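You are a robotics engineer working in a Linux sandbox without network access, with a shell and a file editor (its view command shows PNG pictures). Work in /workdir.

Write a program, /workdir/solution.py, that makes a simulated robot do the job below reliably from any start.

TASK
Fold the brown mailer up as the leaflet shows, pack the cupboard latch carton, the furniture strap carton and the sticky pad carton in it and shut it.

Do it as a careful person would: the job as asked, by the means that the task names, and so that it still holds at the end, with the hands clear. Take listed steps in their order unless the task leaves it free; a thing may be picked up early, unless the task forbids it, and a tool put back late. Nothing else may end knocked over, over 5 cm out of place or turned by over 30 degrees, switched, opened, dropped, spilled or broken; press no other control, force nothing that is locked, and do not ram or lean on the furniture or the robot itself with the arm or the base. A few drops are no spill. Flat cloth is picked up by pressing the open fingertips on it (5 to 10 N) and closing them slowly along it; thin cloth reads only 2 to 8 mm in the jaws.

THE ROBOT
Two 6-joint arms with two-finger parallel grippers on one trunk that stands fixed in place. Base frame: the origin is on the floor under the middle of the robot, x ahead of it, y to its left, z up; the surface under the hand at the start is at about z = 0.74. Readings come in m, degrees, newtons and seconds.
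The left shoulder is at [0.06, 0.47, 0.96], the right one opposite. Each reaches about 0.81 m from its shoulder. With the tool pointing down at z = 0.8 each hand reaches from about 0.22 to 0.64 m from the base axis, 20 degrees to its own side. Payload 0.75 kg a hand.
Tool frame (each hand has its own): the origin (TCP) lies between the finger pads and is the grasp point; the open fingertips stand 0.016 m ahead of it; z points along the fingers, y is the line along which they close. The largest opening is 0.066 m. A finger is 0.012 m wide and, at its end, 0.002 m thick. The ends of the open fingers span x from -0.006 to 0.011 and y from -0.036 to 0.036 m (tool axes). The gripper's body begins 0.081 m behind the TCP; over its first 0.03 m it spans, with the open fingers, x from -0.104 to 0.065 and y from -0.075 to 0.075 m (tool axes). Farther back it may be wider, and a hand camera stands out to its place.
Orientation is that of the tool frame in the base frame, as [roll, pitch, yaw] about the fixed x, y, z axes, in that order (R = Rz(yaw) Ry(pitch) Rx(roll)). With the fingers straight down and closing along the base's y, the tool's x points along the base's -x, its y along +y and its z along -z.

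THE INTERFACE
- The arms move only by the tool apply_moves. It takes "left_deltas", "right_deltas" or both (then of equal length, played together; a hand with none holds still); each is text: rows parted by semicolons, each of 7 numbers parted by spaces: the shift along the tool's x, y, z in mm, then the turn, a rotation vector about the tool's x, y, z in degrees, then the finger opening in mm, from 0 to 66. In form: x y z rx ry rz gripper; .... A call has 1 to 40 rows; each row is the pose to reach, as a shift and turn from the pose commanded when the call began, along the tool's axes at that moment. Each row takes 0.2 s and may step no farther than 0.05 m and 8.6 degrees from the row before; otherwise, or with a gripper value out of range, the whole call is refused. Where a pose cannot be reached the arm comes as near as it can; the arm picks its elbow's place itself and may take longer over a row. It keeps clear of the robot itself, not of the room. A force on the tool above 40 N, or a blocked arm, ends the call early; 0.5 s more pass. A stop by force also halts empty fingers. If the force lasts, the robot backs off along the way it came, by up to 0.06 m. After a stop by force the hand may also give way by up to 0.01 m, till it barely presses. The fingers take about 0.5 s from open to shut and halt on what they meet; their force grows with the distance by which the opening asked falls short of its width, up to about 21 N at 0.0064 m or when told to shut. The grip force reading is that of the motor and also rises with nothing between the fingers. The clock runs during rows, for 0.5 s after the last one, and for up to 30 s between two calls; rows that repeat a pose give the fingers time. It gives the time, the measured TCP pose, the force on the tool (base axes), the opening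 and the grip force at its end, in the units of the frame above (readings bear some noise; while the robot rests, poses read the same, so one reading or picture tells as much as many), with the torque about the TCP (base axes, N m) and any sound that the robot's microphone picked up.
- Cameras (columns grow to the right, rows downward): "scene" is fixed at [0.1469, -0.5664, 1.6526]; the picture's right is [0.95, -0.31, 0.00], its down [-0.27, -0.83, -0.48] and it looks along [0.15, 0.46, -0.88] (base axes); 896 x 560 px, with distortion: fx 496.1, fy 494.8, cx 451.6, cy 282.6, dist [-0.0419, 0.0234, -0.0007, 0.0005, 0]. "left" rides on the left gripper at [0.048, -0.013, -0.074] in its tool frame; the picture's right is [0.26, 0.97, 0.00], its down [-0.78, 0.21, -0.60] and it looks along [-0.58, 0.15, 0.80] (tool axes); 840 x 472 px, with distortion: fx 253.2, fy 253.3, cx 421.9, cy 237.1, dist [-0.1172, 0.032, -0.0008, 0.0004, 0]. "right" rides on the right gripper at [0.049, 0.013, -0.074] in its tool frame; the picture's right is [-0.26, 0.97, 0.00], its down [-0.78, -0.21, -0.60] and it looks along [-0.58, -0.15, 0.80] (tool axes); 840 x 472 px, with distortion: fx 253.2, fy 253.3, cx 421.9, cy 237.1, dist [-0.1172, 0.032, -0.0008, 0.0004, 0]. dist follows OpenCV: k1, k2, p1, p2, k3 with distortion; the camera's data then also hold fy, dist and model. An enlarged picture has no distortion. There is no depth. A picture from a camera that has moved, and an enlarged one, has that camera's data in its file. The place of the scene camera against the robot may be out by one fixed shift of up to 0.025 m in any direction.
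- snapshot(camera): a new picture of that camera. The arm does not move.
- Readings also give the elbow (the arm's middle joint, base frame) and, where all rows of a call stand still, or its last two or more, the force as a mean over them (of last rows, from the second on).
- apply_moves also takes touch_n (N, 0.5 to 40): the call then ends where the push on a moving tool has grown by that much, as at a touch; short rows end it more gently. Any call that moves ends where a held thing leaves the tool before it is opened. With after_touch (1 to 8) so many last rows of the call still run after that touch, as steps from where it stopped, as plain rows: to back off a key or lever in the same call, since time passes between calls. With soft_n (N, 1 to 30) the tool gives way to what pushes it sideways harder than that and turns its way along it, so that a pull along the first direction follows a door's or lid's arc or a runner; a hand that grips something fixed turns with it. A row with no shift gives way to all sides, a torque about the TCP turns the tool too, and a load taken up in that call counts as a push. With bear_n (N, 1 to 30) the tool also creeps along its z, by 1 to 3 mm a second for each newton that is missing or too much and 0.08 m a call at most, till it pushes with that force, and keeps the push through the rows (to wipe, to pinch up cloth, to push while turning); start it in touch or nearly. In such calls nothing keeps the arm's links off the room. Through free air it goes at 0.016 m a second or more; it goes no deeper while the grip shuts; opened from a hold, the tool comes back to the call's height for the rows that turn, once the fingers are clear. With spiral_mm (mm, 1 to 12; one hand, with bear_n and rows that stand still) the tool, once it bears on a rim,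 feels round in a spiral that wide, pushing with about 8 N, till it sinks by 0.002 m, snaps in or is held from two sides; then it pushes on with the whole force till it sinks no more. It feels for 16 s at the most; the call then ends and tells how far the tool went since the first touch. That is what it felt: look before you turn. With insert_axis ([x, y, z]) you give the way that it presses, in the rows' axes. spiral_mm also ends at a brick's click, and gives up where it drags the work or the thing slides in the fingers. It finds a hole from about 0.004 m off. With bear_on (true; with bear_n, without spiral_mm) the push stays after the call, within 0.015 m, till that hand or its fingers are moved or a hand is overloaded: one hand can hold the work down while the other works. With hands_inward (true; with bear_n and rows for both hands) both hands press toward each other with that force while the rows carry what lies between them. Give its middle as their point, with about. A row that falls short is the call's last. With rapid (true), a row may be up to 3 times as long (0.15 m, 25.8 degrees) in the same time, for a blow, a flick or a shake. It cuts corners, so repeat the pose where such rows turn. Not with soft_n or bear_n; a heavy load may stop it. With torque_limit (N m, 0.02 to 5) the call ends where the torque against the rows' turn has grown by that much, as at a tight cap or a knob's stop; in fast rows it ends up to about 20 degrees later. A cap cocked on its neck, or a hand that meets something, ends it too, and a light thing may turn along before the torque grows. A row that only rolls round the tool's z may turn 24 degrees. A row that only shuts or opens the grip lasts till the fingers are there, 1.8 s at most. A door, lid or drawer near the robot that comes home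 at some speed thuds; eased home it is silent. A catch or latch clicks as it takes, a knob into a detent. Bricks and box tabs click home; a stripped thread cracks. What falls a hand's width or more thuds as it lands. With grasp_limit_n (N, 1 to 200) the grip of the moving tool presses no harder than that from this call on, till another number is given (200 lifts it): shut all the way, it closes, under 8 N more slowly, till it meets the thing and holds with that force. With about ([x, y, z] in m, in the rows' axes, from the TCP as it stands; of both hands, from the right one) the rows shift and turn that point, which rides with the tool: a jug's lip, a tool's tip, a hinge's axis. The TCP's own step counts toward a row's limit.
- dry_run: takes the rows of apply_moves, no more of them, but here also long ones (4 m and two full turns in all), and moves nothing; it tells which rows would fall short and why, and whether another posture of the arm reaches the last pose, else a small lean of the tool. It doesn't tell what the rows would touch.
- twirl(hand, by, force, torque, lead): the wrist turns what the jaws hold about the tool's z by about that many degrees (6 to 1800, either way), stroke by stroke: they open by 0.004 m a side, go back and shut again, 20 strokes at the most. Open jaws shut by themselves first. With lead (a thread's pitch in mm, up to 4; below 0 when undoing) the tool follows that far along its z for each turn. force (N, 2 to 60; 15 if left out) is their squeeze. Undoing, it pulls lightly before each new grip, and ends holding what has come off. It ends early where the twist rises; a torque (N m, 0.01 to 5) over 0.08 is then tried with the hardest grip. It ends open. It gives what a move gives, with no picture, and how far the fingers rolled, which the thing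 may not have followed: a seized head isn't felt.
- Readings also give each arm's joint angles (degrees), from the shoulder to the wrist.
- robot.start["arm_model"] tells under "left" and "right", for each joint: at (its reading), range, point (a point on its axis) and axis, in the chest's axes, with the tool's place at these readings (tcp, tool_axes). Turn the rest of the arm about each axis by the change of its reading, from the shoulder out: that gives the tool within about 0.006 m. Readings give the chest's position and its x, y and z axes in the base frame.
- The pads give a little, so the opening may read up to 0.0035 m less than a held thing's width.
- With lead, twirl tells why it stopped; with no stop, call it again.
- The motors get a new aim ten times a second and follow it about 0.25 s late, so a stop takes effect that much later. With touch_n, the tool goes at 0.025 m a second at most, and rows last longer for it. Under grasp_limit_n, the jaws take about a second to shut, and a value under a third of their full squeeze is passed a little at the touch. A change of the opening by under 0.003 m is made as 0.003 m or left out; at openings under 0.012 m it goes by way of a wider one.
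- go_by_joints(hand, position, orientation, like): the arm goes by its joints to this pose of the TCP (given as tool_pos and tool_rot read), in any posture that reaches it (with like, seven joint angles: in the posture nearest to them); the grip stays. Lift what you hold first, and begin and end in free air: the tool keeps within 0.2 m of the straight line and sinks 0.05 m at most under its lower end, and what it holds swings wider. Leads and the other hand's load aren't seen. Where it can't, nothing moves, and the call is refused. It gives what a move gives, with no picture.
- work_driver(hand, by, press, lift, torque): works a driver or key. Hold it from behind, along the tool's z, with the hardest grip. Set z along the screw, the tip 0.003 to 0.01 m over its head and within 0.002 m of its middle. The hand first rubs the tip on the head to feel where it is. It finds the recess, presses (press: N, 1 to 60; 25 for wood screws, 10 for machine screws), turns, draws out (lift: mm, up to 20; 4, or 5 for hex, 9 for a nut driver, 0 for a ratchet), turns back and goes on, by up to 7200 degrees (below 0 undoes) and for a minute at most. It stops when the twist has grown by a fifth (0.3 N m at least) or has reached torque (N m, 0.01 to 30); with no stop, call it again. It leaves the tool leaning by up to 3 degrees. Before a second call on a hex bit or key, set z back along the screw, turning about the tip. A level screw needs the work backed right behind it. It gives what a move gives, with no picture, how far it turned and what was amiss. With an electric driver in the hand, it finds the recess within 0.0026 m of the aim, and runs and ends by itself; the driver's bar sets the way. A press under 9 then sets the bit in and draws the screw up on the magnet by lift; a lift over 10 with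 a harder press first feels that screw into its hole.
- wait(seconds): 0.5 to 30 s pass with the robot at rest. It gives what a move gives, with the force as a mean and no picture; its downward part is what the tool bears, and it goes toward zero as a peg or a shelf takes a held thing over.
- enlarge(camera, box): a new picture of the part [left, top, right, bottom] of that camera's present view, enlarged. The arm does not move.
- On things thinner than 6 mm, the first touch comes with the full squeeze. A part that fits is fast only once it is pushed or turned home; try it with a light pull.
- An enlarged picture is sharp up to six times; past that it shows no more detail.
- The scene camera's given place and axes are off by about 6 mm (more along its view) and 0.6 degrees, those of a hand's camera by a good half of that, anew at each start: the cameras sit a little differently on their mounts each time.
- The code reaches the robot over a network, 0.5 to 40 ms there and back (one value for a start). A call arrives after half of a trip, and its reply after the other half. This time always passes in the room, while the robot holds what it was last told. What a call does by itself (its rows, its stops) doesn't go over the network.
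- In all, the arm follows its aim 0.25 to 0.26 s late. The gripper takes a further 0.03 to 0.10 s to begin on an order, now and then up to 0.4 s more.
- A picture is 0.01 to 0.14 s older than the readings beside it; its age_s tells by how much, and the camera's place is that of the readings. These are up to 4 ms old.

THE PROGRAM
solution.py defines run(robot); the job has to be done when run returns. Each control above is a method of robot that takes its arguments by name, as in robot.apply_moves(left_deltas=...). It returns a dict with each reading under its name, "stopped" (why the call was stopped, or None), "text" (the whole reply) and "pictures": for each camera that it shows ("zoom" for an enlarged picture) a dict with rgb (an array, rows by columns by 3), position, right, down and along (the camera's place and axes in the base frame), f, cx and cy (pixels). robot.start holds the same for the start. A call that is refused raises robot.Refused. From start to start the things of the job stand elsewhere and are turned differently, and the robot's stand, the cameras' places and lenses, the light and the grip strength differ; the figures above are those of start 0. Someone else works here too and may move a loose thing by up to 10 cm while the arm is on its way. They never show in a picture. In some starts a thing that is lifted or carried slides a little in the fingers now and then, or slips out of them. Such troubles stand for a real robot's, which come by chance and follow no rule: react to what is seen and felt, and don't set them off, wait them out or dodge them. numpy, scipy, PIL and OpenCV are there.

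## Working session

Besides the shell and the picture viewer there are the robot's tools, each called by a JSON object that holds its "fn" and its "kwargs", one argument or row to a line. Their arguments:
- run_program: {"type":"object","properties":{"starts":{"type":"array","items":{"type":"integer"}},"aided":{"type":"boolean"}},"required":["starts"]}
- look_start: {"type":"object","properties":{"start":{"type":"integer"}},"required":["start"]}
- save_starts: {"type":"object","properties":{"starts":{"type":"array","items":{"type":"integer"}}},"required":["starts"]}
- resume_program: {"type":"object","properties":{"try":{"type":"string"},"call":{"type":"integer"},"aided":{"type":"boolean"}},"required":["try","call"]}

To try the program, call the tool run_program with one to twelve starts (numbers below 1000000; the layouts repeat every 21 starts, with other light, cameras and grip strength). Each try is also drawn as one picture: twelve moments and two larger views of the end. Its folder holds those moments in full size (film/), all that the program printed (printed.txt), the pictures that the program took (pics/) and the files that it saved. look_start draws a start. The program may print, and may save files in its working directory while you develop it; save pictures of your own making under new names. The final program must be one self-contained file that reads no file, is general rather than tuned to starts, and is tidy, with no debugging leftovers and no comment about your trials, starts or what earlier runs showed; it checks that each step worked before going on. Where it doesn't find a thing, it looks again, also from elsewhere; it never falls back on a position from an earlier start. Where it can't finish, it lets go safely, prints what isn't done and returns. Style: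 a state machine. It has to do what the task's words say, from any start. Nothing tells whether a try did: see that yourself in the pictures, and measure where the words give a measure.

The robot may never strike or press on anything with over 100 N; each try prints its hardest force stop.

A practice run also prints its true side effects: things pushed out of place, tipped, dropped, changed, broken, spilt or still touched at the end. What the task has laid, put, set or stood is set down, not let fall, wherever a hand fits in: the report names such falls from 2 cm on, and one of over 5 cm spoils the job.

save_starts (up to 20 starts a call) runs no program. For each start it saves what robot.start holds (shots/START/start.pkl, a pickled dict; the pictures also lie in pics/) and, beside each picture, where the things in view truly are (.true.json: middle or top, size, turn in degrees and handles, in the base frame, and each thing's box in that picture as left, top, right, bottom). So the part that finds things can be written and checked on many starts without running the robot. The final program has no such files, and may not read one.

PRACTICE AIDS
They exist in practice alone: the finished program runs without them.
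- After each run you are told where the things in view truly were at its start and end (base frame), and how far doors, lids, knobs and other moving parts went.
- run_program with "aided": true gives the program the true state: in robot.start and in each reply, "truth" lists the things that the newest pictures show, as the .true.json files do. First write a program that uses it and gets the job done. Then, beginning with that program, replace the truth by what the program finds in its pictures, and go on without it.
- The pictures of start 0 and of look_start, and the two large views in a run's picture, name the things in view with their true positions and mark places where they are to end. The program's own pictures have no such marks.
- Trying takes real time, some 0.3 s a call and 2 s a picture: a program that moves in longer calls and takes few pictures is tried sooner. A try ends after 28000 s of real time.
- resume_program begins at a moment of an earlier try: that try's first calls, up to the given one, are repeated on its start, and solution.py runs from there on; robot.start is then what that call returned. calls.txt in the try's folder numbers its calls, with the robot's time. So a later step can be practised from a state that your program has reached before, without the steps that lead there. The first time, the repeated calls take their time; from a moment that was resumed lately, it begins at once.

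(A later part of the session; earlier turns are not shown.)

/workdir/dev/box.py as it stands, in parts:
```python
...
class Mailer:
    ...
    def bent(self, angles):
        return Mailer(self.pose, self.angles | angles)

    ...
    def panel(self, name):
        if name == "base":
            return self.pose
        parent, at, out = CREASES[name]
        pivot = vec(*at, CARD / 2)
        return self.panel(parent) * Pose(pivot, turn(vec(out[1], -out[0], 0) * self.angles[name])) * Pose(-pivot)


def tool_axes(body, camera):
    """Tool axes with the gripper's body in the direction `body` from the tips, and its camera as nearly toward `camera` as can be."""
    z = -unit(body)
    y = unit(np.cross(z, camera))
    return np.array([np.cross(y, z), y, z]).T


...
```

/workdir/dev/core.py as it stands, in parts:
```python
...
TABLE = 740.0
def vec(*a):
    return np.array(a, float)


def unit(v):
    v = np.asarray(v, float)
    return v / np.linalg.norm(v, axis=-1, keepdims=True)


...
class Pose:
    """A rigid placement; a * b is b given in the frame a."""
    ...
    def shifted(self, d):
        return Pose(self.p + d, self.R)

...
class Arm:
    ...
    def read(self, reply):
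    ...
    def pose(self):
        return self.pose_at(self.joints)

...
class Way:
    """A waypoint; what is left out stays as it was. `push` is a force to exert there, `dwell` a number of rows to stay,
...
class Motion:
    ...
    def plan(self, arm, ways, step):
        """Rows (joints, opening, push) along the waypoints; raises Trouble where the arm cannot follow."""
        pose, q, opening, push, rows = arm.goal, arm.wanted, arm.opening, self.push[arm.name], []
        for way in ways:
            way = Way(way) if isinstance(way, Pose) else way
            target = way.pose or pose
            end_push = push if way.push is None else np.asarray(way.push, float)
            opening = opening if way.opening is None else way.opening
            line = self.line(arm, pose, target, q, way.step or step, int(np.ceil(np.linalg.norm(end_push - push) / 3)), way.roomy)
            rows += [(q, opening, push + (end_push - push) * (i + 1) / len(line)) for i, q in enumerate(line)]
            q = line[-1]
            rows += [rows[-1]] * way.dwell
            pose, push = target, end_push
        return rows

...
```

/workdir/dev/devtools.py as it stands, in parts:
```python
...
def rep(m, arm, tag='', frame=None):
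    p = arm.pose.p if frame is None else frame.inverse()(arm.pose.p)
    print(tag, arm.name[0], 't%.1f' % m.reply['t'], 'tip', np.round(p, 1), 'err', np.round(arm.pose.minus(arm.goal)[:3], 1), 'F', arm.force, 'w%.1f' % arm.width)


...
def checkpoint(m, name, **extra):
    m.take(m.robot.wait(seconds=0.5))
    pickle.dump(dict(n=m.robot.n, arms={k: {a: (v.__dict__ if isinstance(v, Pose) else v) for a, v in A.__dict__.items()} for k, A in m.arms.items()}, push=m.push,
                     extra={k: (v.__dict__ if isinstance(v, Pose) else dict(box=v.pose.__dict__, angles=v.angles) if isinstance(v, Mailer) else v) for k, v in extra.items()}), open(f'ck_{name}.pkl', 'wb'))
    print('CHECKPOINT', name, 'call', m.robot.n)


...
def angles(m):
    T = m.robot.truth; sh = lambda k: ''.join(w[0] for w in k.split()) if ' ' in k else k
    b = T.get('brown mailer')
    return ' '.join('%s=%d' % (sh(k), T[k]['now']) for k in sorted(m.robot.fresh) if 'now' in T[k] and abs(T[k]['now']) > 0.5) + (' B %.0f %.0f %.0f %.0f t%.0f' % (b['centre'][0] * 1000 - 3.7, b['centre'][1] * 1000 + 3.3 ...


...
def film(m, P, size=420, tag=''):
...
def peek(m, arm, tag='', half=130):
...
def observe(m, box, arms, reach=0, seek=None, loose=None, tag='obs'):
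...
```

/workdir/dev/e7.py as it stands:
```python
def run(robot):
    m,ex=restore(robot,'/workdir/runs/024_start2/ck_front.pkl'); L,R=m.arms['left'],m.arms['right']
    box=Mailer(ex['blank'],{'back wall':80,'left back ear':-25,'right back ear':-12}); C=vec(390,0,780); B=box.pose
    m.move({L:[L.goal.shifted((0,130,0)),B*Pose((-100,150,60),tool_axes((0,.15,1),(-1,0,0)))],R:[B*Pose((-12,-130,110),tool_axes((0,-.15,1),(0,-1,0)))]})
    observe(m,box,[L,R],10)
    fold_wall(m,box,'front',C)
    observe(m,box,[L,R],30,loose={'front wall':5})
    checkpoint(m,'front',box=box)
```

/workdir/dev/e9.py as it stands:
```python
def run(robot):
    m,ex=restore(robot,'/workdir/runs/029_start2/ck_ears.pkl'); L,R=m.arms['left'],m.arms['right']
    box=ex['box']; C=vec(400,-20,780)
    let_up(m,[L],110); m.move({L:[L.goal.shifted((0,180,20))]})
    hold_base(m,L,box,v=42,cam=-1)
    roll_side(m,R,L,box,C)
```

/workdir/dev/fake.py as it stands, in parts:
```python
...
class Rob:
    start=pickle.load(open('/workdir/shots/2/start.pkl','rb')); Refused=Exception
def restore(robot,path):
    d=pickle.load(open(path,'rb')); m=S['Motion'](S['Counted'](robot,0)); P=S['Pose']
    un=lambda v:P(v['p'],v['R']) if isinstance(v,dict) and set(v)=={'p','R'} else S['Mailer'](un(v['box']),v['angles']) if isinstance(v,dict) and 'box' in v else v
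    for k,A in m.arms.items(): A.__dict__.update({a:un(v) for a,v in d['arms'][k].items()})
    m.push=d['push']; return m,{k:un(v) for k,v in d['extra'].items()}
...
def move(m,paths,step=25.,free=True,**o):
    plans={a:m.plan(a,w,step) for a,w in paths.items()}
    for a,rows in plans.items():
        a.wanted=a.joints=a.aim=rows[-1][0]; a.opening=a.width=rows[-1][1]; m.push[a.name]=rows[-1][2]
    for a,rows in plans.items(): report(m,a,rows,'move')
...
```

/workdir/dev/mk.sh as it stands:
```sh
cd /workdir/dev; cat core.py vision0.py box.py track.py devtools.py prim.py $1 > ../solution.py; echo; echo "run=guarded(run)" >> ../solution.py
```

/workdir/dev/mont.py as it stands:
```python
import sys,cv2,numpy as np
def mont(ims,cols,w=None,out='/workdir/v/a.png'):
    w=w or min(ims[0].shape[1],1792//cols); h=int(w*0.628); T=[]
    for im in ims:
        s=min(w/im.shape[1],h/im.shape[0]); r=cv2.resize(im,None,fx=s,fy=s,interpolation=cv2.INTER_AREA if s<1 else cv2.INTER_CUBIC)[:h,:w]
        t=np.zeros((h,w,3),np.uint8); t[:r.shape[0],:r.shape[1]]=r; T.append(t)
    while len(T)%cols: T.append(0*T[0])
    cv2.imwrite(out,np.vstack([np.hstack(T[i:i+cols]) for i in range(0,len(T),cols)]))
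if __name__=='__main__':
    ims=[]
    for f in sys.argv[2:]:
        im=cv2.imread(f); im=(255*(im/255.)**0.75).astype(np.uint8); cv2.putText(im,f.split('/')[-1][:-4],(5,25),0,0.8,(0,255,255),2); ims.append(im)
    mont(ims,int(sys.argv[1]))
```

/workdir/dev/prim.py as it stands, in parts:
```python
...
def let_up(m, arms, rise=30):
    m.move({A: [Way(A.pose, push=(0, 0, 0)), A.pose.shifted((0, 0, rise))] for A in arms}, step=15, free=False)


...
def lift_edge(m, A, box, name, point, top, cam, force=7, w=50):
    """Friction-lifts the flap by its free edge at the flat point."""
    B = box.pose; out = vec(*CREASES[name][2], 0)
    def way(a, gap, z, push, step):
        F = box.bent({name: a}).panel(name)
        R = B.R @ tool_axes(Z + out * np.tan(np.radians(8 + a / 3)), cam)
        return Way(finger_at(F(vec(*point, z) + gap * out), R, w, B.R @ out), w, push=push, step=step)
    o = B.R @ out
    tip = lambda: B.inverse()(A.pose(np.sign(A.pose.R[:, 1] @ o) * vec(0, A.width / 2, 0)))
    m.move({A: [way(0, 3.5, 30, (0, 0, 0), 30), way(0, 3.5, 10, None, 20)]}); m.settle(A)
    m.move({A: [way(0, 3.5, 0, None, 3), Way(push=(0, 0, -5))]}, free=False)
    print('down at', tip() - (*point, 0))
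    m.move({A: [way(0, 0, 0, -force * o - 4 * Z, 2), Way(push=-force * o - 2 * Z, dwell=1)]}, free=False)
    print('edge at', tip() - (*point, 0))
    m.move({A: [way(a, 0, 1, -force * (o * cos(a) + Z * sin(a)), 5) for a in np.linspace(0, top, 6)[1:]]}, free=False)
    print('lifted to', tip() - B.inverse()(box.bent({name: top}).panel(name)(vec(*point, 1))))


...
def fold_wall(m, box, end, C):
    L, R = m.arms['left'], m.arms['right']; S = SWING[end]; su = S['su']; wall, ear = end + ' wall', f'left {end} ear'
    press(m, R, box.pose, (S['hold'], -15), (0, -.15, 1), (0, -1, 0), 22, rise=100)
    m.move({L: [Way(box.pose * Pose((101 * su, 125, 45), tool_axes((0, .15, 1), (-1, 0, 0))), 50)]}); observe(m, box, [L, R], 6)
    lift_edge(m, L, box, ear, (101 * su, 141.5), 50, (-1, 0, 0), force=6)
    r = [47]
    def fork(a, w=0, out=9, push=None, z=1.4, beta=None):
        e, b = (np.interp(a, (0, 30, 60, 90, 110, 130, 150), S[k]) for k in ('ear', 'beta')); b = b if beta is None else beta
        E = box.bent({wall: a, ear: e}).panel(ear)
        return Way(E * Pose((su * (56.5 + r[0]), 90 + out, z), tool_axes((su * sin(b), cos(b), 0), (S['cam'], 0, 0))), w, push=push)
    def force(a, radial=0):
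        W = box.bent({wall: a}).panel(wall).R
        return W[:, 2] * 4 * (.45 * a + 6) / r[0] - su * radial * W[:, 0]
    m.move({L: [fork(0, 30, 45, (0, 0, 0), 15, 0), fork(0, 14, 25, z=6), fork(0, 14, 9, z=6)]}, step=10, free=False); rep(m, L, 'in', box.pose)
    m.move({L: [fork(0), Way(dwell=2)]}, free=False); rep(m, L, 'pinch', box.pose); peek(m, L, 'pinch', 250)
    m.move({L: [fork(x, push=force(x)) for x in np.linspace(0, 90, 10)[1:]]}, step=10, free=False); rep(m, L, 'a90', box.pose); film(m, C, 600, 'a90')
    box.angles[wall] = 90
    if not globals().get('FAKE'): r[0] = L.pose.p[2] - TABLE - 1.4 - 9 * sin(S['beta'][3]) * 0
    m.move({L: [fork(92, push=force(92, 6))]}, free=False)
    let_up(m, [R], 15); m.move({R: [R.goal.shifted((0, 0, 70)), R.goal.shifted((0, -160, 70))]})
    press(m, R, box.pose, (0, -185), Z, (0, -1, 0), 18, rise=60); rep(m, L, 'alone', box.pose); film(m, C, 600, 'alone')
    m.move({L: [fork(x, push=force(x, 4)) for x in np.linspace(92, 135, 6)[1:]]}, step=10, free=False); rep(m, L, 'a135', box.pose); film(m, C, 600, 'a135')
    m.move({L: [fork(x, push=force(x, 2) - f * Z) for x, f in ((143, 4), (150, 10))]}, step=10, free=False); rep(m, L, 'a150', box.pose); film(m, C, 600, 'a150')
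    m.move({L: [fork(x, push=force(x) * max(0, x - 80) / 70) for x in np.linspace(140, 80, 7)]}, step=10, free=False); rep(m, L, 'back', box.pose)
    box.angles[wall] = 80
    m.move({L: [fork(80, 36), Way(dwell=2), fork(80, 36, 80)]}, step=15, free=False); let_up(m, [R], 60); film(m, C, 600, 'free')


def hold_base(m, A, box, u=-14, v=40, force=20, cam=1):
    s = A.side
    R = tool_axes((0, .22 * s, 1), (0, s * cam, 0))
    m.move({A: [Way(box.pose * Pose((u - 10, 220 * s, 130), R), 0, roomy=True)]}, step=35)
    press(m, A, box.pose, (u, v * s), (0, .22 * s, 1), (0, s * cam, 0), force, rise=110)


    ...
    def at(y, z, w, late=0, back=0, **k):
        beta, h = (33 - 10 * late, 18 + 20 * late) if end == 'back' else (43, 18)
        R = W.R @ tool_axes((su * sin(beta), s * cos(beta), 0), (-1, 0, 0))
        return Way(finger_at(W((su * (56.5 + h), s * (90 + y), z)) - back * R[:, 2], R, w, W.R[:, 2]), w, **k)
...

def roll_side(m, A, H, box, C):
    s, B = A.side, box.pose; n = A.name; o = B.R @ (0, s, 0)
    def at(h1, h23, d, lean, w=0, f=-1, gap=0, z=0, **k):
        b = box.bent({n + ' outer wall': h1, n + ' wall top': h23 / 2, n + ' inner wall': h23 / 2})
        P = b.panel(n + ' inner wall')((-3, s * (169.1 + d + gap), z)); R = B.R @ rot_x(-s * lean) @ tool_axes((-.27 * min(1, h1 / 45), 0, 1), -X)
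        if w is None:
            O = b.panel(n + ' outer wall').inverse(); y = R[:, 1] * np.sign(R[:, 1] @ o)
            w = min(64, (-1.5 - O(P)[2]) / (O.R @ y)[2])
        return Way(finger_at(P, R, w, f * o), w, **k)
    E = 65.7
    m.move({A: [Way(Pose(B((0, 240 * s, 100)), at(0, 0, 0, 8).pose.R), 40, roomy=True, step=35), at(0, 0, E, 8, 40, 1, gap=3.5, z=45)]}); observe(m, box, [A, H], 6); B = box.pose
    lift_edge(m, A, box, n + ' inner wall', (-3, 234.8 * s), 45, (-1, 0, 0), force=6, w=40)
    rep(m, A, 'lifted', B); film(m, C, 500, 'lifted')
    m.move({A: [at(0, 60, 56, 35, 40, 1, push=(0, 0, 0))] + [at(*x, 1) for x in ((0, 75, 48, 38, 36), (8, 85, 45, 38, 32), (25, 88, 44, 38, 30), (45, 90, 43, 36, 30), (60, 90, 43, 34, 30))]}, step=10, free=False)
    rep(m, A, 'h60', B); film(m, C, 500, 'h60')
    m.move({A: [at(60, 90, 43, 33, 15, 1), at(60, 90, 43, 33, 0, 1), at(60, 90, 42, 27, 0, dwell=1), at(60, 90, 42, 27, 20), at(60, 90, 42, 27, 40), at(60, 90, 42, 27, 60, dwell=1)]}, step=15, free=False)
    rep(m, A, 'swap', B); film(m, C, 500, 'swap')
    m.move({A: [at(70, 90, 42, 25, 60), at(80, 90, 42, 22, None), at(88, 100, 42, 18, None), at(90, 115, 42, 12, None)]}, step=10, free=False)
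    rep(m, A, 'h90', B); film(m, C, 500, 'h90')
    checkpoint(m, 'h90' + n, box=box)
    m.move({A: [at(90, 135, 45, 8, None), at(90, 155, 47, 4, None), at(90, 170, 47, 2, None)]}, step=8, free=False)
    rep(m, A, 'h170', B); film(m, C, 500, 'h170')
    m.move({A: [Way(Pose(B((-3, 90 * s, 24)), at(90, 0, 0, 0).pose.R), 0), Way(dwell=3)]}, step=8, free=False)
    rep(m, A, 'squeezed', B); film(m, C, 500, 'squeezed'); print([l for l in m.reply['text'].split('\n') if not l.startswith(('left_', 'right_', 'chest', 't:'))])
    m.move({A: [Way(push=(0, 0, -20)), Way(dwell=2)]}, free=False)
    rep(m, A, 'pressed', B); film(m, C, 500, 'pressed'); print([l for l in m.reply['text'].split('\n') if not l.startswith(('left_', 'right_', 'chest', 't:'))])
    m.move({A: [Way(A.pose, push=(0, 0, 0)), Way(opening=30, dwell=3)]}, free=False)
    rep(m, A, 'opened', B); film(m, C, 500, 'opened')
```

{"fn": "resume_program", "kwargs": {
  "try": "029_start2",
  "call": 294,
  "aided": true
}}

```text
start 2: the program ran to its end; ended at 407 s after 33 calls; force stops 0; side effects: mailer is still touched; picture: runs/031_start2/film.png
truly, at the start (base frame, m): brown mailer middle [0.323, -0.035, 0.741], turned -109.0 degrees; cupboard latch carton middle [0.394, 0.347, 0.748], turned -29.0 degrees; brown mailer inside top [0.327, -0.036, 0.743], turned -109.0 degrees; furniture strap carton middle [0.433, -0.279, 0.748], turned 149.0 degrees; sticky pad carton middle [0.417, -0.375, 0.748], turned 26.0 degrees; brown mailer left front ear middle [0.275, 0.103, 0.741], turned to -0.0 degrees (shut 90.0, open 0.0); brown mailer left outer wall middle [0.364, 0.087, 0.741], turned to -0.0 degrees (shut 90.0, open 0.0); brown mailer front wall middle [0.237, -0.006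, 0.741], turned to 0.0 degrees (shut 90.0, open 0.0); brown mailer left wall top middle [0.376, 0.123, 0.741], turned to 0.0 degrees (shut 90.0, open 0.0); brown mailer left inner wall middle [0.388, 0.158, 0.741], turned to 0.0 degrees (shut 90.0, open 0.0); brown mailer right inner wall middle [0.258, -0.227, 0.741], turned to 0.0 degrees (shut 90.0, open 0.0); brown mailer right wall top middle [0.27, -0.192, 0.741], turned to 0.0 degrees (shut 90.0, open 0.0); brown mailer right back ear middle [0.371, -0.172, 0.741], turned to 0.0 degrees (shut 90.0, open 0.0); brown mailer right outer wall middle [0.282, -0.156, 0.741], turned to -0.0 degrees (shut 90.0, open 0.0); brown mailer left back ear middle [0.445, 0.046, 0.741], turned to 0.0 degrees (shut 90.0, open 0.0); brown mailer right lid wing middle [0.459, -0.194, 0.741], turned to 0.0 degrees (shut 90.0, open 0.0)
truly, at the end (base frame, m): brown mailer middle [0.411, 0.016, 0.741], turned -90.0 degrees; cupboard latch carton middle [0.4, 0.378, 0.748], turned -12.0 degrees; brown mailer inside top [0.415, 0.016, 0.743], turned -90.0 degrees; furniture strap carton middle [0.455, -0.292, 0.748], turned 134.0 degrees; sticky pad carton middle [0.417, -0.375, 0.748], turned 26.0 degrees; brown mailer right outer wall middle [0.41, -0.112, 0.742], turned to 0.3 degrees (shut 90.0, open 0.0); brown mailer right front ear middle [0.37, -0.08, 0.779], turned to 75.1 degrees (shut 90.0, open 0.0); brown mailer right back ear middle [0.449, -0.074, 0.779], turned to 90.6 degrees (shut 90.0, open 0.0); brown mailer left front ear middle [0.372, 0.106, 0.779], turned to 90.2 degrees (shut 90.0, open 0.0); brown mailer right wall top middle [0.41, -0.15, 0.742], turned to 1.5 degrees (shut 90.0, open 0.0); brown mailer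 left back ear middle [0.45, 0.106, 0.779], turned to 90.1 degrees (shut 90.0, open 0.0); brown mailer front wall middle [0.347, 0.016, 0.775], turned to 77.5 degrees (shut 90.0, open 0.0); brown mailer left outer wall middle [0.411, 0.144, 0.742], turned to 0.0 degrees (shut 90.0, open 0.0); brown mailer back wall middle [0.474, 0.016, 0.775], turned to 78.3 degrees (shut 90.0, open 0.0); brown mailer right inner wall middle [0.41, -0.179, 0.765], turned to 39.3 degrees (shut 90.0, open 0.0); brown mailer left wall top middle [0.412, 0.182, 0.742], turned to -0.1 degrees (shut 90.0, open 0.0)
truly, parts that move: brown mailer left front ear turns from 90 (shut) to 0 (open) degrees: -0 at the start, -0 to 90.3 on the way, 90.2 at the end; brown mailer left outer wall turns from 90 (shut) to 0 (open) degrees: -0 at the start, -0 to 0.1 on the way, 0 at the end; brown mailer front wall turns from 90 (shut) to 0 (open) degrees: 0 at the start, 0 to 92.4 on the way, 77.5 at the end; brown mailer left wall top turns from 90 (shut) to 0 (open) degrees: 0 at the start, -0.1 to 0 on the way, -0.1 at the end; brown mailer left inner wall turns from 90 (shut) to 0 (open) degrees: 0 at the start, 0 to 0 on the way, 0 at the end; brown mailer right inner wall turns from 90 (shut) to 0 (open) degrees: 0 at the start, 0 to 39.3 on the way, 39.3 at the end; brown mailer right wall top turns from 90 (shut) to 0 (open) degrees: 0 at the start, -0.1 to 15.8 on the way, 1.5 at the end; brown mailer right back ear turns from 90 (shut) to 0 (open) degrees: 0 at the start, 0 to 90.6 on the way, 90.6 at the end
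  <2 obs> [404.   15.2] -2.1  88/118 | bw=78 fw=74 lbe=90 lfe=90 rbe=90 rfe=90 B 403 16 0 -1 t0
down at [-3.38 -6.48 -0.71]
edge at [-2.8   0.86 -0.63]
lifted to [-2.1  -3.34 -3.61]
lifted r t388.8 tip [  -4.9 -200.    51.9] err [-2.  -2.5 -3.5] F [ 1.  -4.7  1. ] w41.5
  [3 lifted] bw=78 fw=74 lbe=90 lfe=90 rbe=90 rfe=90 riw=23 rwt=15 B 403 17 0 -1 t0
h60 r t392.6 tip [ -3.3 -76.5  97.2] err [-0.3  0.6 -1.6] F [-3.4 -2.   0.9] w29.1
  [4 h60] bw=78 fw=74 lbe=90 lfe=90 lid=0 rbe=90 rfe=90 row=0 B 407 19 0 1 t0
swap r t394.8 tip [  -2.4 -117.9   74.8] err [ 0.6 -0.8 -1.4] F [ 3.6  3.5 -2.7] w60.1
  [5 swap] bw=78 fw=74 lbe=90 lfe=90 rbe=90 rfe=90 riw=39 row=0 rwt=1 B 407 19 0 1 t0
h90 r t397.2 tip [ -2.7 -73.2  51.1] err [ 0.3 -0.5 -1.3] F [-3.5 -4.6  0.6] w48.0
  [6 h90] bw=78 fw=74 lbe=90 lfe=90 rbe=90 rfe=90 row=0 rwt=1 B 407 19 0 1 t0
CHECKPOINT h90right call 319
h170 r t399.8 tip [ -2.3 -86.1  22.7] err [ 0.7  0.5 -1.9] F [-3.8 -4.3  1.7] w18.9
  [7 h170] bw=78 fw=74 lbe=90 lfe=90 rbe=90 rfe=90 riw=39 row=0 rwt=1 B 407 19 0 1 t0
squeezed r t401.4 tip [ -2.3 -88.6  22.4] err [ 0.7  1.4 -1.6] F [-2.6 -3.4  0.3] w1.9
  [8 squeezed] bw=78 fw=74 lbe=90 lfe=90 rbe=90 rfe=87 riw=39 row=0 rwt=1 B 407 19 0 1 t0
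["right joints allow a turn about the tool's z of: [110.0, -240.0]"]
pressed r t404.0 tip [   2.1 -100.3    6.9] err [  4.7 -10.5 -17.1] F [ 6.9  1.9 10.2] w3.1
  [9 pressed] bw=78 fw=92 lbe=90 lfe=90 rbe=90 rfe=73 riw=39 rwt=1 B 407 19 0 1 t0
["right joints allow a turn about the tool's z of: [110.0, -240.0]"]
opened r t407.0 tip [  2.4 -99.4   5.8] err [ 0.3  0.9 -1. ] F [-2.9 -3.   1.2] w29.8
  [10 opened] bw=78 fw=77 lbe=90 lfe=90 rbe=90 rfe=75 riw=39 rwt=1 B 407 19 0 1 t0
```

```bash
cd /workdir/dev; python3 - <<'E'
s=open('prim.py').read()
a=s.index("    lift_edge(m, A, box, n + ' inner wall'"); b=s.index("    rep(m, A, 'h90', B)")
s=s[:a]+'''    lift_edge(m, A, box, n + ' inner wall', (-3, 234.8 * s), 75, (-1, 0, 0), force=6, w=40)
    m.move({A: [Way(A.pose.shifted((0, 0, 15)), push=(0, 0, 0)), Way(Pose(B((-3, 245 * s, 70)), at(0, 0, 0, 25).pose.R), 30)]}, step=15, free=False)
    box.angles[n + ' inner wall'] = 30
    observe(m, box, [A, H], 6, seek={n + ' inner wall': 30}); B = box.pose
    a0 = box.angles[n + ' inner wall'] + box.angles[n + ' wall top']
    checkpoint(m, 'raised' + n, box=box)
    def under(a, off=0):
        w = at(0, a, E, 45, f=0); w.pose = w.pose.shifted(B.R @ (0, s * (-7 + 1.2 + off), -19)); w.pose.p[2] = max(w.pose.p[2], TABLE + 5); return w
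    m.move({A: [Way(under(a0, 30).pose.shifted((0, 0, 40)), 0), under(a0, 15), under(a0)] + [under(a) for a in np.linspace(a0, 65, 4)[1:]]}, step=12, free=False)
    rep(m, A, 'under', B); film(m, C, 500, 'under')
    m.move({A: [at(*x) for x in ((0, 78, 46, 45), (8, 85, 45, 42), (25, 88, 44, 38), (45, 90, 43, 30, 20))]}, step=10, free=False)
    rep(m, A, 'h45', B); film(m, C, 500, 'h45')
    m.move({A: [at(65, 90, 42, 25, 56), at(80, 90, 42, 22, None), at(88, 100, 42, 18, None), at(90, 115, 42, 12, None)]}, step=10, free=False)
'''+s[b:]
s=s.replace("np.linspace(0, top, 6)[1:]","np.linspace(0, top, 1 + top // 9)[1:]")
open('prim.py','w').write(s)
E
sh mk.sh e9.py; python3 fake.py
```

```text
  ! let_up 914 move l fing/lfe=1
  ! roll_side 1031 move r fing/riw=-1
  ! roll_side 1038 move r other=12
  ! roll_side 1040 move r fing/rfe=-1 other=15
  ! roll_side 1042 move r fing/rfe=-1 other=15
  ! roll_side 1044 move r fing/rfe=-1 other=15
ok
```

{"fn": "resume_program", "kwargs": {
  "try": "029_start2",
  "call": 294,
  "aided": true
}}

```text
start 2: the program ran to its end; ended at 407 s after 31 calls; force stops 1, the hardest at 40 N; side effects: mailer is still touched; mailer right roll is still touched; mailer right inner is still touched; picture: runs/032_start2/film.png
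truly, at the start (base frame, m): brown mailer middle [0.323, -0.035, 0.741], turned -109.0 degrees; cupboard latch carton middle [0.394, 0.347, 0.748], turned -29.0 degrees; brown mailer inside top [0.327, -0.036, 0.743], turned -109.0 degrees; furniture strap carton middle [0.433, -0.279, 0.748], turned 149.0 degrees; sticky pad carton middle [0.417, -0.375, 0.748], turned 26.0 degrees; brown mailer left front ear middle [0.275, 0.103, 0.741], turned to -0.0 degrees (shut 90.0, open 0.0); brown mailer left outer wall middle [0.364, 0.087, 0.741], turned to -0.0 degrees (shut 90.0, open 0.0); brown mailer front wall middle [0.237, -0.006, 0.741], turned to 0.0 degrees (shut 90.0, open 0.0); brown mailer left wall top middle [0.376, 0.123, 0.741], turned to 0.0 degrees (shut 90.0, open 0.0); brown mailer left inner wall middle [0.388, 0.158, 0.741], turned to 0.0 degrees (shut 90.0, open 0.0); brown mailer right inner wall middle [0.258, -0.227, 0.741], turned to 0.0 degrees (shut 90.0, open 0.0); brown mailer right wall top middle [0.27, -0.192, 0.741], turned to 0.0 degrees (shut 90.0, open 0.0); brown mailer right back ear middle [0.371, -0.172, 0.741], turned to 0.0 degrees (shut 90.0, open 0.0); brown mailer right outer wall middle [0.282, -0.156, 0.741], turned to -0.0 degrees (shut 90.0, open 0.0); brown mailer left back ear middle [0.445, 0.046, 0.741], turned to 0.0 degrees (shut 90.0, open 0.0); brown mailer right lid wing middle [0.459, -0.194, 0.741], turned to 0.0 degrees (shut 90.0, open 0.0)
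truly, at the end (base frame, m): brown mailer middle [0.408, 0.013, 0.741], turned -92.0 degrees; cupboard latch carton middle [0.4, 0.378, 0.748], turned -12.0 degrees; brown mailer inside top [0.412, 0.013, 0.743], turned -92.0 degrees; furniture strap carton middle [0.455, -0.292, 0.748], turned 134.0 degrees; sticky pad carton middle [0.417, -0.375, 0.748], turned 26.0 degrees; brown mailer right wall top middle [0.405, -0.049, 0.802], turned to 116.4 degrees (shut 90.0, open 0.0); brown mailer right outer wall middle [0.404, -0.066, 0.773], turned to 114.5 degrees (shut 90.0, open 0.0); brown mailer right inner wall middle [0.406, -0.025, 0.773], turned to -1.3 degrees (shut 90.0, open 0.0); brown mailer left front ear middle [0.357, 0.105, 0.783], turned to 90.3 degrees (shut 90.0, open 0.0); brown mailer right front ear middle [0.338, -0.051, 0.775], turned to 156.1 degrees (shut 90.0, open 0.0); brown mailer front wall middle [0.332, 0.016, 0.77], turned to 56.1 degrees (shut 90.0, open 0.0); brown mailer right back ear middle [0.472, -0.056, 0.775], turned to 155.6 degrees (shut 90.0, open 0.0); brown mailer left back ear middle [0.466, 0.101, 0.783], turned to 90.2 degrees (shut 90.0, open 0.0); brown mailer left outer wall middle [0.413, 0.141, 0.742], turned to 0.1 degrees (shut 90.0, open 0.0); brown mailer back wall middle [0.484, 0.01, 0.77], turned to 55.5 degrees (shut 90.0, open 0.0); brown mailer left wall top middle [0.414, 0.179, 0.742], turned to -0.1 degrees (shut 90.0, open 0.0)
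truly, parts that move: brown mailer left front ear turns from 90 (shut) to 0 (open) degrees: -0 at the start, -0 to 90.3 on the way, 90.3 at the end; brown mailer left outer wall turns from 90 (shut) to 0 (open) degrees: -0 at the start, -0 to 0.1 on the way, 0.1 at the end; brown mailer front wall turns from 90 (shut) to 0 (open) degrees: 0 at the start, 0 to 74.3 on the way, 56.1 at the end; brown mailer left wall top turns from 90 (shut) to 0 (open) degrees: 0 at the start, -0.1 to 0 on the way, -0.1 at the end; brown mailer left inner wall turns from 90 (shut) to 0 (open) degrees: 0 at the start, 0 to 0 on the way, 0 at the end; brown mailer right inner wall turns from 90 (shut) to 0 (open) degrees: 0 at the start, -13.6 to 75.1 on the way, -1.3 at the end; brown mailer right wall top turns from 90 (shut) to 0 (open) degrees: 0 at the start, -0.1 to 125.7 on the way, 116.4 at the end; brown mailer right back ear turns from 90 (shut) to 0 (open) degrees: 0 at the start, 0 to 159.5 on the way, 155.6 at the end
  <2 obs> [404.2  14.8] -2.0  88/117 | bw=78 fw=74 lbe=90 lfe=90 rbe=90 rfe=90 B 403 16 0 -1 t0
down at [ 0.5  -3.88 -0.59]
edge at [ 0.3   0.87 -0.68]
lifted to [ 0.93 -3.58 -1.06]
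  <4 obs> [404.2  14. ] -1.9 riw=32~0.5 164/225 | bw=78 fw=74 lbe=90 lfe=90 lid=0 rbe=90 rfe=90 riw=28 rwt=2 B 404 16 0 -1 t0
CHECKPOINT raisedright call 312
under r t396.0 tip [  -0.1 -191.2   45.4] err [ 2.9 -0.   0.4] F [-1.  -2.1 -2.9] w0.0
  [5 under] bw=78 fw=74 lbe=90 lfe=90 rbe=90 rfe=90 riw=51 row=1 rwt=10 B 404 16 0 -1 t0
h45 r t398.6 tip [   0.7 -122.2   83.8] err [ 3.6 -1.   0.4] F [ 0.2 -0.8 -0.8] w19.8
  [6 h45] bw=78 fw=74 lbe=90 lfe=90 rbe=90 rfe=90 riw=75 row=43 rwt=16 B 404 16 0 -1 t0
h90 r t400.8 tip [  0.3 -52.6  82.9] err [ 4.  19.9 30.4] F [-6.8 -5.3 24.6] w49.3
  [7 h90] bw=75 fw=72 lbe=90 lfe=90 rbe=145 rfe=136 riw=53 row=100 rwt=12 B 404 16 0 -1 t0
CHECKPOINT h90right call 320
h170 r t403.5 tip [  0.1 -55.2  63. ] err [ 4.1 31.4 38.5] F [-3.5  2.2 25.5] w16.1
  [8 h170] bw=63 fw=64 lbe=90 lfe=90 rbe=159 rfe=159 riw=-13 row=108 rwt=125 B 404 16 0 -1 t0
squeezed r t405.1 tip [  0.7 -60.4  60.3] err [ 4.7 29.5 36.3] F [-4.   2.9 23.9] w0.0
  [9 squeezed] bw=58 fw=59 lbe=90 lfe=90 rbe=157 rfe=158 riw=-12 row=111 rwt=125 B 404 16 0 -1 t0
["right joints allow a turn about the tool's z of: [110.0, -240.0]"]
FAILED Trouble a move ended early: stopped in row 9 (right hand): the force on the tool passed its limit at 40 N (the readings are from after the stop); the commanded pose is now the measured one [('run', 1051), ('roll_side', 1042), ('move', 294), ('send', 863), ('send', 281)] roll_side(m,R,L,box,C)
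```

```bash
cd /workdir/dev; python3 - <<'E'
s=open('core.py').read()
s=s.replace("            opening = opening if way.opening is None else way.opening\n","            end_opening = opening if way.opening is None else way.opening\n")
s=s.replace("rows += [(q, opening, push + (end_push - push) * (i + 1) / len(line)) for i, q in enumerate(line)]","rows += [(q, opening + (end_opening - opening) * t, push + (end_push - push) * t)\n                     for q, t in zip(line, np.linspace(0, 1, len(line) + 1)[1:])]")
s=s.replace("pose, push = target, end_push","pose, opening, push = target, end_opening, end_push")
open('core.py','w').write(s)
s=open('prim.py').read()
s=s.replace("b = box.bent({n + ' outer wall': h1, n + ' wall top': h23 / 2, n + ' inner wall': h23 / 2})","h2 = np.interp(h23, (0, 60, 130, 180), (0, 12, 16, 80))\n        b = box.bent({n + ' outer wall': h1, n + ' wall top': h2, n + ' inner wall': h23 - h2})")
s=s.replace("def roll_side(m, A, H, box, C):","def roll_side(m, A, H, box, C, raised=False):")
a=s.index("    m.move({A: [Way(Pose(B((0, 240 * s, 100))"); b=s.index("    a0 = box.angles")
s=s[:a]+"    if not raised:\n"+''.join('    '+l+'\n' for l in s[a:b].splitlines())+"        checkpoint(m, 'raised' + n, box=box)\n"+s[b:].replace("    checkpoint(m, 'raised' + n, box=box)\n","")
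a=s.index("    rep(m, A, 'under', B)"); b=s.index("    rep(m, A, 'squeezed'")
s=s[:a]+'''    m.move({A: [at(*x) for x in ((0, 78, 44, 45), (8, 85, 41, 42), (25, 88, 40, 38), (45, 90, 40, 30), (45, 90, 40, 30, 30), (48, 90, 40, 28, 62))] + [Way(dwell=1)]}, step=10, free=False)
    rep(m, A, 'h45', B); film(m, C, 500, 'h45')
    m.move({A: [at(62, 92, 40, 26, 62), at(75, 95, 40, 24, 58), at(84, 102, 40, 20, None), at(88, 115, 40, 15, None)]}, step=10, free=False)
    rep(m, A, 'h90', B); film(m, C, 500, 'h90')
    checkpoint(m, 'h90' + n, box=box)
    m.move({A: [at(89, 135, 42, 10, None), at(89, 150, 44, 5, None)]}, step=8, free=False)
    rep(m, A, 'h150', B); film(m, C, 300, 'h150')
    m.move({A: [at(90, 165, 45, 2, None)]}, step=8, free=False)
    rep(m, A, 'h165', B); film(m, C, 300, 'h165')
    m.move({A: [Way(Pose(B((-3, 90 * s, 27)), at(90, 0, 0, 0).pose.R), 0), Way(dwell=3)]}, step=8, free=False)
'''+s[b:]
s=s.replace("film(m, C, 500, 'squeezed')","film(m, C, 300, 'squeezed')").replace("film(m, C, 500, 'pressed')","film(m, C, 300, 'pressed')").replace("Way(push=(0, 0, -20)), Way(dwell=2)","Way(push=(0, 0, -15)), Way(dwell=2)")
open('prim.py','w').write(s)
E
cat > e9.py <<'E'
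def run(robot):
    m,ex=restore(robot,'/workdir/runs/032_start2/ck_raisedright.pkl'); L,R=m.arms['left'],m.arms['right']
    box=ex['box']; C=vec(400,-60,780)
    roll_side(m,R,L,box,C,True)
E
sh mk.sh e9.py; python3 fake.py
```

```text
  ! roll_side 1034 move r fing/riw=-0
  ! roll_side 1044 move r fing/rfe=-1
  ! roll_side 1046 move r fing/rfe=-1
  ! roll_side 1048 move r fing/rfe=-1
ok
```

{"fn": "resume_program", "kwargs": {
  "try": "032_start2",
  "call": 312,
  "aided": true
}}

```text
start 2: the program ran to its end; ended at 413 s after 17 calls; force stops 0; side effects: mailer is still touched; mailer right side is still touched; mailer right inner is still touched; picture: runs/033_start2/film.png
truly, at the start (base frame, m): brown mailer middle [0.323, -0.035, 0.741], turned -109.0 degrees; cupboard latch carton middle [0.394, 0.347, 0.748], turned -29.0 degrees; brown mailer inside top [0.327, -0.036, 0.743], turned -109.0 degrees; furniture strap carton middle [0.433, -0.279, 0.748], turned 149.0 degrees; sticky pad carton middle [0.417, -0.375, 0.748], turned 26.0 degrees; brown mailer left front ear middle [0.275, 0.103, 0.741], turned to -0.0 degrees (shut 90.0, open 0.0); brown mailer left outer wall middle [0.364, 0.087, 0.741], turned to -0.0 degrees (shut 90.0, open 0.0); brown mailer front wall middle [0.237, -0.006, 0.741], turned to 0.0 degrees (shut 90.0, open 0.0); brown mailer left wall top middle [0.376, 0.123, 0.741], turned to 0.0 degrees (shut 90.0, open 0.0); brown mailer left inner wall middle [0.388, 0.158, 0.741], turned to 0.0 degrees (shut 90.0, open 0.0); brown mailer right inner wall middle [0.258, -0.227, 0.741], turned to 0.0 degrees (shut 90.0, open 0.0); brown mailer right wall top middle [0.27, -0.192, 0.741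], turned to 0.0 degrees (shut 90.0, open 0.0); brown mailer right back ear middle [0.371, -0.172, 0.741], turned to 0.0 degrees (shut 90.0, open 0.0); brown mailer right outer wall middle [0.282, -0.156, 0.741], turned to -0.0 degrees (shut 90.0, open 0.0); brown mailer left back ear middle [0.445, 0.046, 0.741], turned to 0.0 degrees (shut 90.0, open 0.0); brown mailer right lid wing middle [0.459, -0.194, 0.741], turned to 0.0 degrees (shut 90.0, open 0.0)
truly, at the end (base frame, m): brown mailer middle [0.408, 0.013, 0.741], turned -92.0 degrees; cupboard latch carton middle [0.4, 0.378, 0.748], turned -12.0 degrees; brown mailer inside top [0.412, 0.013, 0.743], turned -92.0 degrees; furniture strap carton middle [0.455, -0.292, 0.748], turned 134.0 degrees; sticky pad carton middle [0.417, -0.375, 0.748], turned 26.0 degrees; brown mailer right inner wall middle [0.405, -0.058, 0.788], turned to 114.1 degrees (shut 90.0, open 0.0); brown mailer right wall top middle [0.404, -0.079, 0.814], turned to 32.8 degrees (shut 90.0, open 0.0); brown mailer right outer wall middle [0.404, -0.08, 0.776], turned to 89.5 degrees (shut 90.0, open 0.0); brown mailer right back ear middle [0.442, -0.078, 0.779], turned to 89.5 degrees (shut 90.0, open 0.0); brown mailer right front ear middle [0.364, -0.075, 0.78], turned to 89.4 degrees (shut 90.0, open 0.0); brown mailer left front ear middle [0.371, 0.105, 0.78], turned to 90.3 degrees (shut 90.0, open 0.0); brown mailer left back ear middle [0.45, 0.101, 0.779], turned to 90.2 degrees (shut 90.0, open 0.0); brown mailer front wall middle [0.343, 0.016, 0.775], turned to 75.8 degrees (shut 90.0, open 0.0); brown mailer left outer wall middle [0.413, 0.141, 0.742], turned to 0.1 degrees (shut 90.0, open 0.0); brown mailer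 back wall middle [0.471, 0.011, 0.775], turned to 78.4 degrees (shut 90.0, open 0.0); brown mailer right lid wing middle [0.484, -0.098, 0.863], turned to 0.1 degrees (shut 90.0, open 0.0)
truly, parts that move: brown mailer left front ear turns from 90 (shut) to 0 (open) degrees: -0 at the start, -0 to 90.3 on the way, 90.3 at the end; brown mailer left outer wall turns from 90 (shut) to 0 (open) degrees: -0 at the start, -0 to 0.1 on the way, 0.1 at the end; brown mailer front wall turns from 90 (shut) to 0 (open) degrees: 0 at the start, 0 to 75.8 on the way, 75.8 at the end; brown mailer left wall top turns from 90 (shut) to 0 (open) degrees: 0 at the start, -0.1 to 0 on the way, -0.1 at the end; brown mailer left inner wall turns from 90 (shut) to 0 (open) degrees: 0 at the start, 0 to 0 on the way, 0 at the end; brown mailer right inner wall turns from 90 (shut) to 0 (open) degrees: 0 at the start, 0 to 124.8 on the way, 114.1 at the end; brown mailer right wall top turns from 90 (shut) to 0 (open) degrees: 0 at the start, -0.1 to 40.4 on the way, 32.8 at the end; brown mailer right back ear turns from 90 (shut) to 0 (open) degrees: 0 at the start, 0 to 94.2 on the way, 89.5 at the end
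h45 r t399.9 tip [   1.9 -141.    74.1] err [4.9 0.1 2.3] F [ 3.3  1.8 -2.4] w62.3
  [1 h45] bw=78 fw=74 lbe=90 lfe=90 rbe=90 rfe=90 riw=63 row=55 rwt=14 B 404 16 0 -1 t0
h90 r t402.4 tip [  1.1 -76.4  59.5] err [4.1 0.9 2.4] F [-3.1 -4.3  3.7] w42.8
  [2 h90] bw=78 fw=74 lbe=90 lfe=90 rbe=94 rfe=93 riw=95 row=91 rwt=16 B 404 16 0 -1 t0
CHECKPOINT h90right call 319
h150 r t404.7 tip [  1.  -76.8  43.5] err [4.2 4.6 6.4] F [-4.5 -5.4  8.7] w30.4
  [3 h150] bw=78 fw=74 lbe=90 lfe=90 rbe=90 rfe=90 riw=124 row=90 rwt=16 B 404 16 0 -1 t0
h165 r t406.0 tip [  1.  -78.3  42.3] err [ 4.3  6.9 12.1] F [-6.2 -7.5 15.9] w26.7
  [4 h165] bw=78 fw=74 lbe=90 lfe=90 rbe=89 rfe=89 riw=121 row=89 rwt=25 B 404 16 0 -1 t0
squeezed r t407.8 tip [  1.2 -79.3  41. ] err [ 4.5 10.6 14. ] F [-3.7 -3.8 16.8] w25.1
  [5 squeezed] bw=78 fw=74 lbe=90 lfe=90 rbe=89 rfe=89 riw=117 row=89 rwt=32 B 404 16 0 -1 t0
["right joints allow a turn about the tool's z of: [110.0, -240.0]"]
pressed r t410.5 tip [  1.1 -81.   38.5] err [ 4.4  8.9 11.5] F [-1.  -0.9 26.7] w22.0
  [6 pressed] bw=78 fw=75 lbe=90 lfe=90 rbe=89 rfe=89 riw=116 row=89 rwt=40 B 404 16 0 -1 t0
["right joints allow a turn about the tool's z of: [110.0, -240.0]"]
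opened r t413.1 tip [  1.  -78.2  42.4] err [0.  2.7 3.8] F [-2.1 -2.1 -3.2] w28.8
  [7 opened] bw=78 fw=75 lbe=90 lfe=90 rbe=89 rfe=89 riw=114 row=89 rwt=32 B 404 16 0 -1 t0
```

```bash
cd /workdir/runs/033_start2; python3 /workdir/dev/mont.py 2 f002_h90.png f005_squeezed.png
```

```text
(no output)
```

View /workdir/v/a.png

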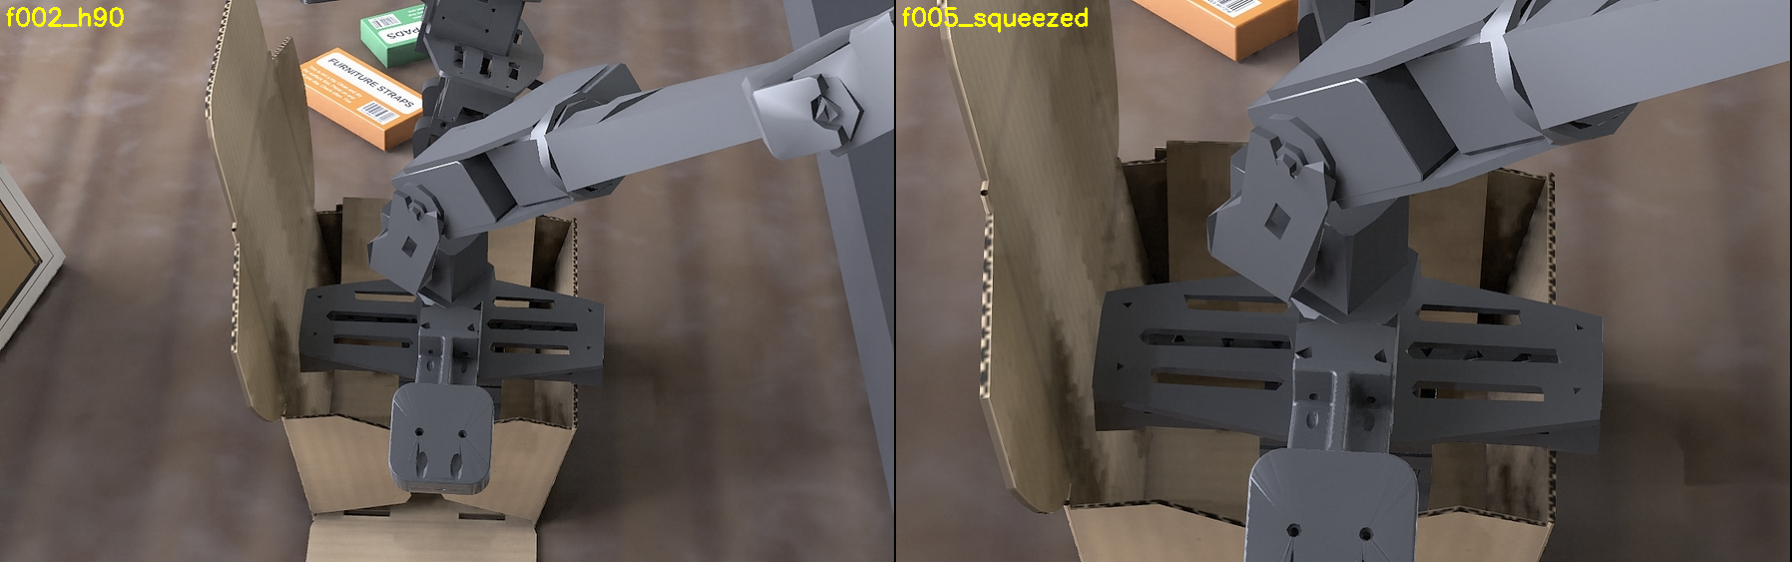

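```bash
cd /workdir/dev; python3 - <<'E'
s=open('prim.py').read()
a=s.index("    m.move({L: [fork(x, push=force(x, 2) - f * Z)"); b=s.index("def hold_base")
s=s[:a]+'''    m.move({L: [fork(141, push=force(141, 2) - 3 * Z)]}, step=10, free=False)
    B = box.pose; RR = B.R @ tool_axes((su * .2, -.1, 1), (0, -1, 0))
    def on(a, up=0, f=0, **k):
        W = box.bent({wall: a}).panel(wall); return Way(Pose(W((su * (56.5 + 60), -30, -up)), RR), 0, push=f * unit(W.R[:, 2] - Z), **k)
    let_up(m, [R], 90); observe(m, box, [R], 12)
    m.move({R: [Way(on(140).pose.shifted((0, 0, 45))), on(140, 6), on(142, step=4), on(145, f=12, step=5)]}, free=False); rep(m, R, 'on', B)
    box.angles[wall] = 145
    m.move({L: [Way(L.pose, push=(0, 0, 0)), Way(opening=30, dwell=2), Way(L.pose * Pose((0, 0, -70)))]}, step=15, free=False); film(m, C, 400, 'on')
    checkpoint(m, 'on' + end, box=box)
    for f in (20, 27, 32, 32):
        a = 180 - np.degrees(np.arcsin((R.pose.p[2] - TABLE - 2.8) / 60))
        m.move({R: [on(a + 1, f=f, dwell=2)]}, free=False); rep(m, R, 'f%d a%.0f' % (f, a), B); film(m, C, 400, 'f')
    m.move({R: [on(155), on(140), Way(on(140).pose.shifted((0, -110, 10))), Way(on(140).pose.shifted((0, -160, 60)))]}, step=15, free=False); film(m, C, 400, 'free')
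    m.robot.wait(seconds=20); film(m, C, 400, 'free')


'''+s[b:]
s=s.replace("; peek(m, L, 'pinch', 250)","").replace("; film(m, C, 600, 'a90')","").replace("; film(m, C, 600, 'alone')","").replace("; film(m, C, 600, 'a135')","")
open('prim.py','w').write(s)
s=open('fake.py').read()
s=s.replace("Refused=Exception","Refused=Exception; wait=lambda s,**k:{}")
open('fake.py','w').write(s)
E
sh mk.sh e7.py; python3 fake.py
```

```text
  ! press 911 move r rail/lid=6
  ! fold_wall 980 move l fing/lfe=-1
  ! let_up 915 move r rail/lid=6
  ! fold_wall 983 move l fing/lfe=-1
ok
```

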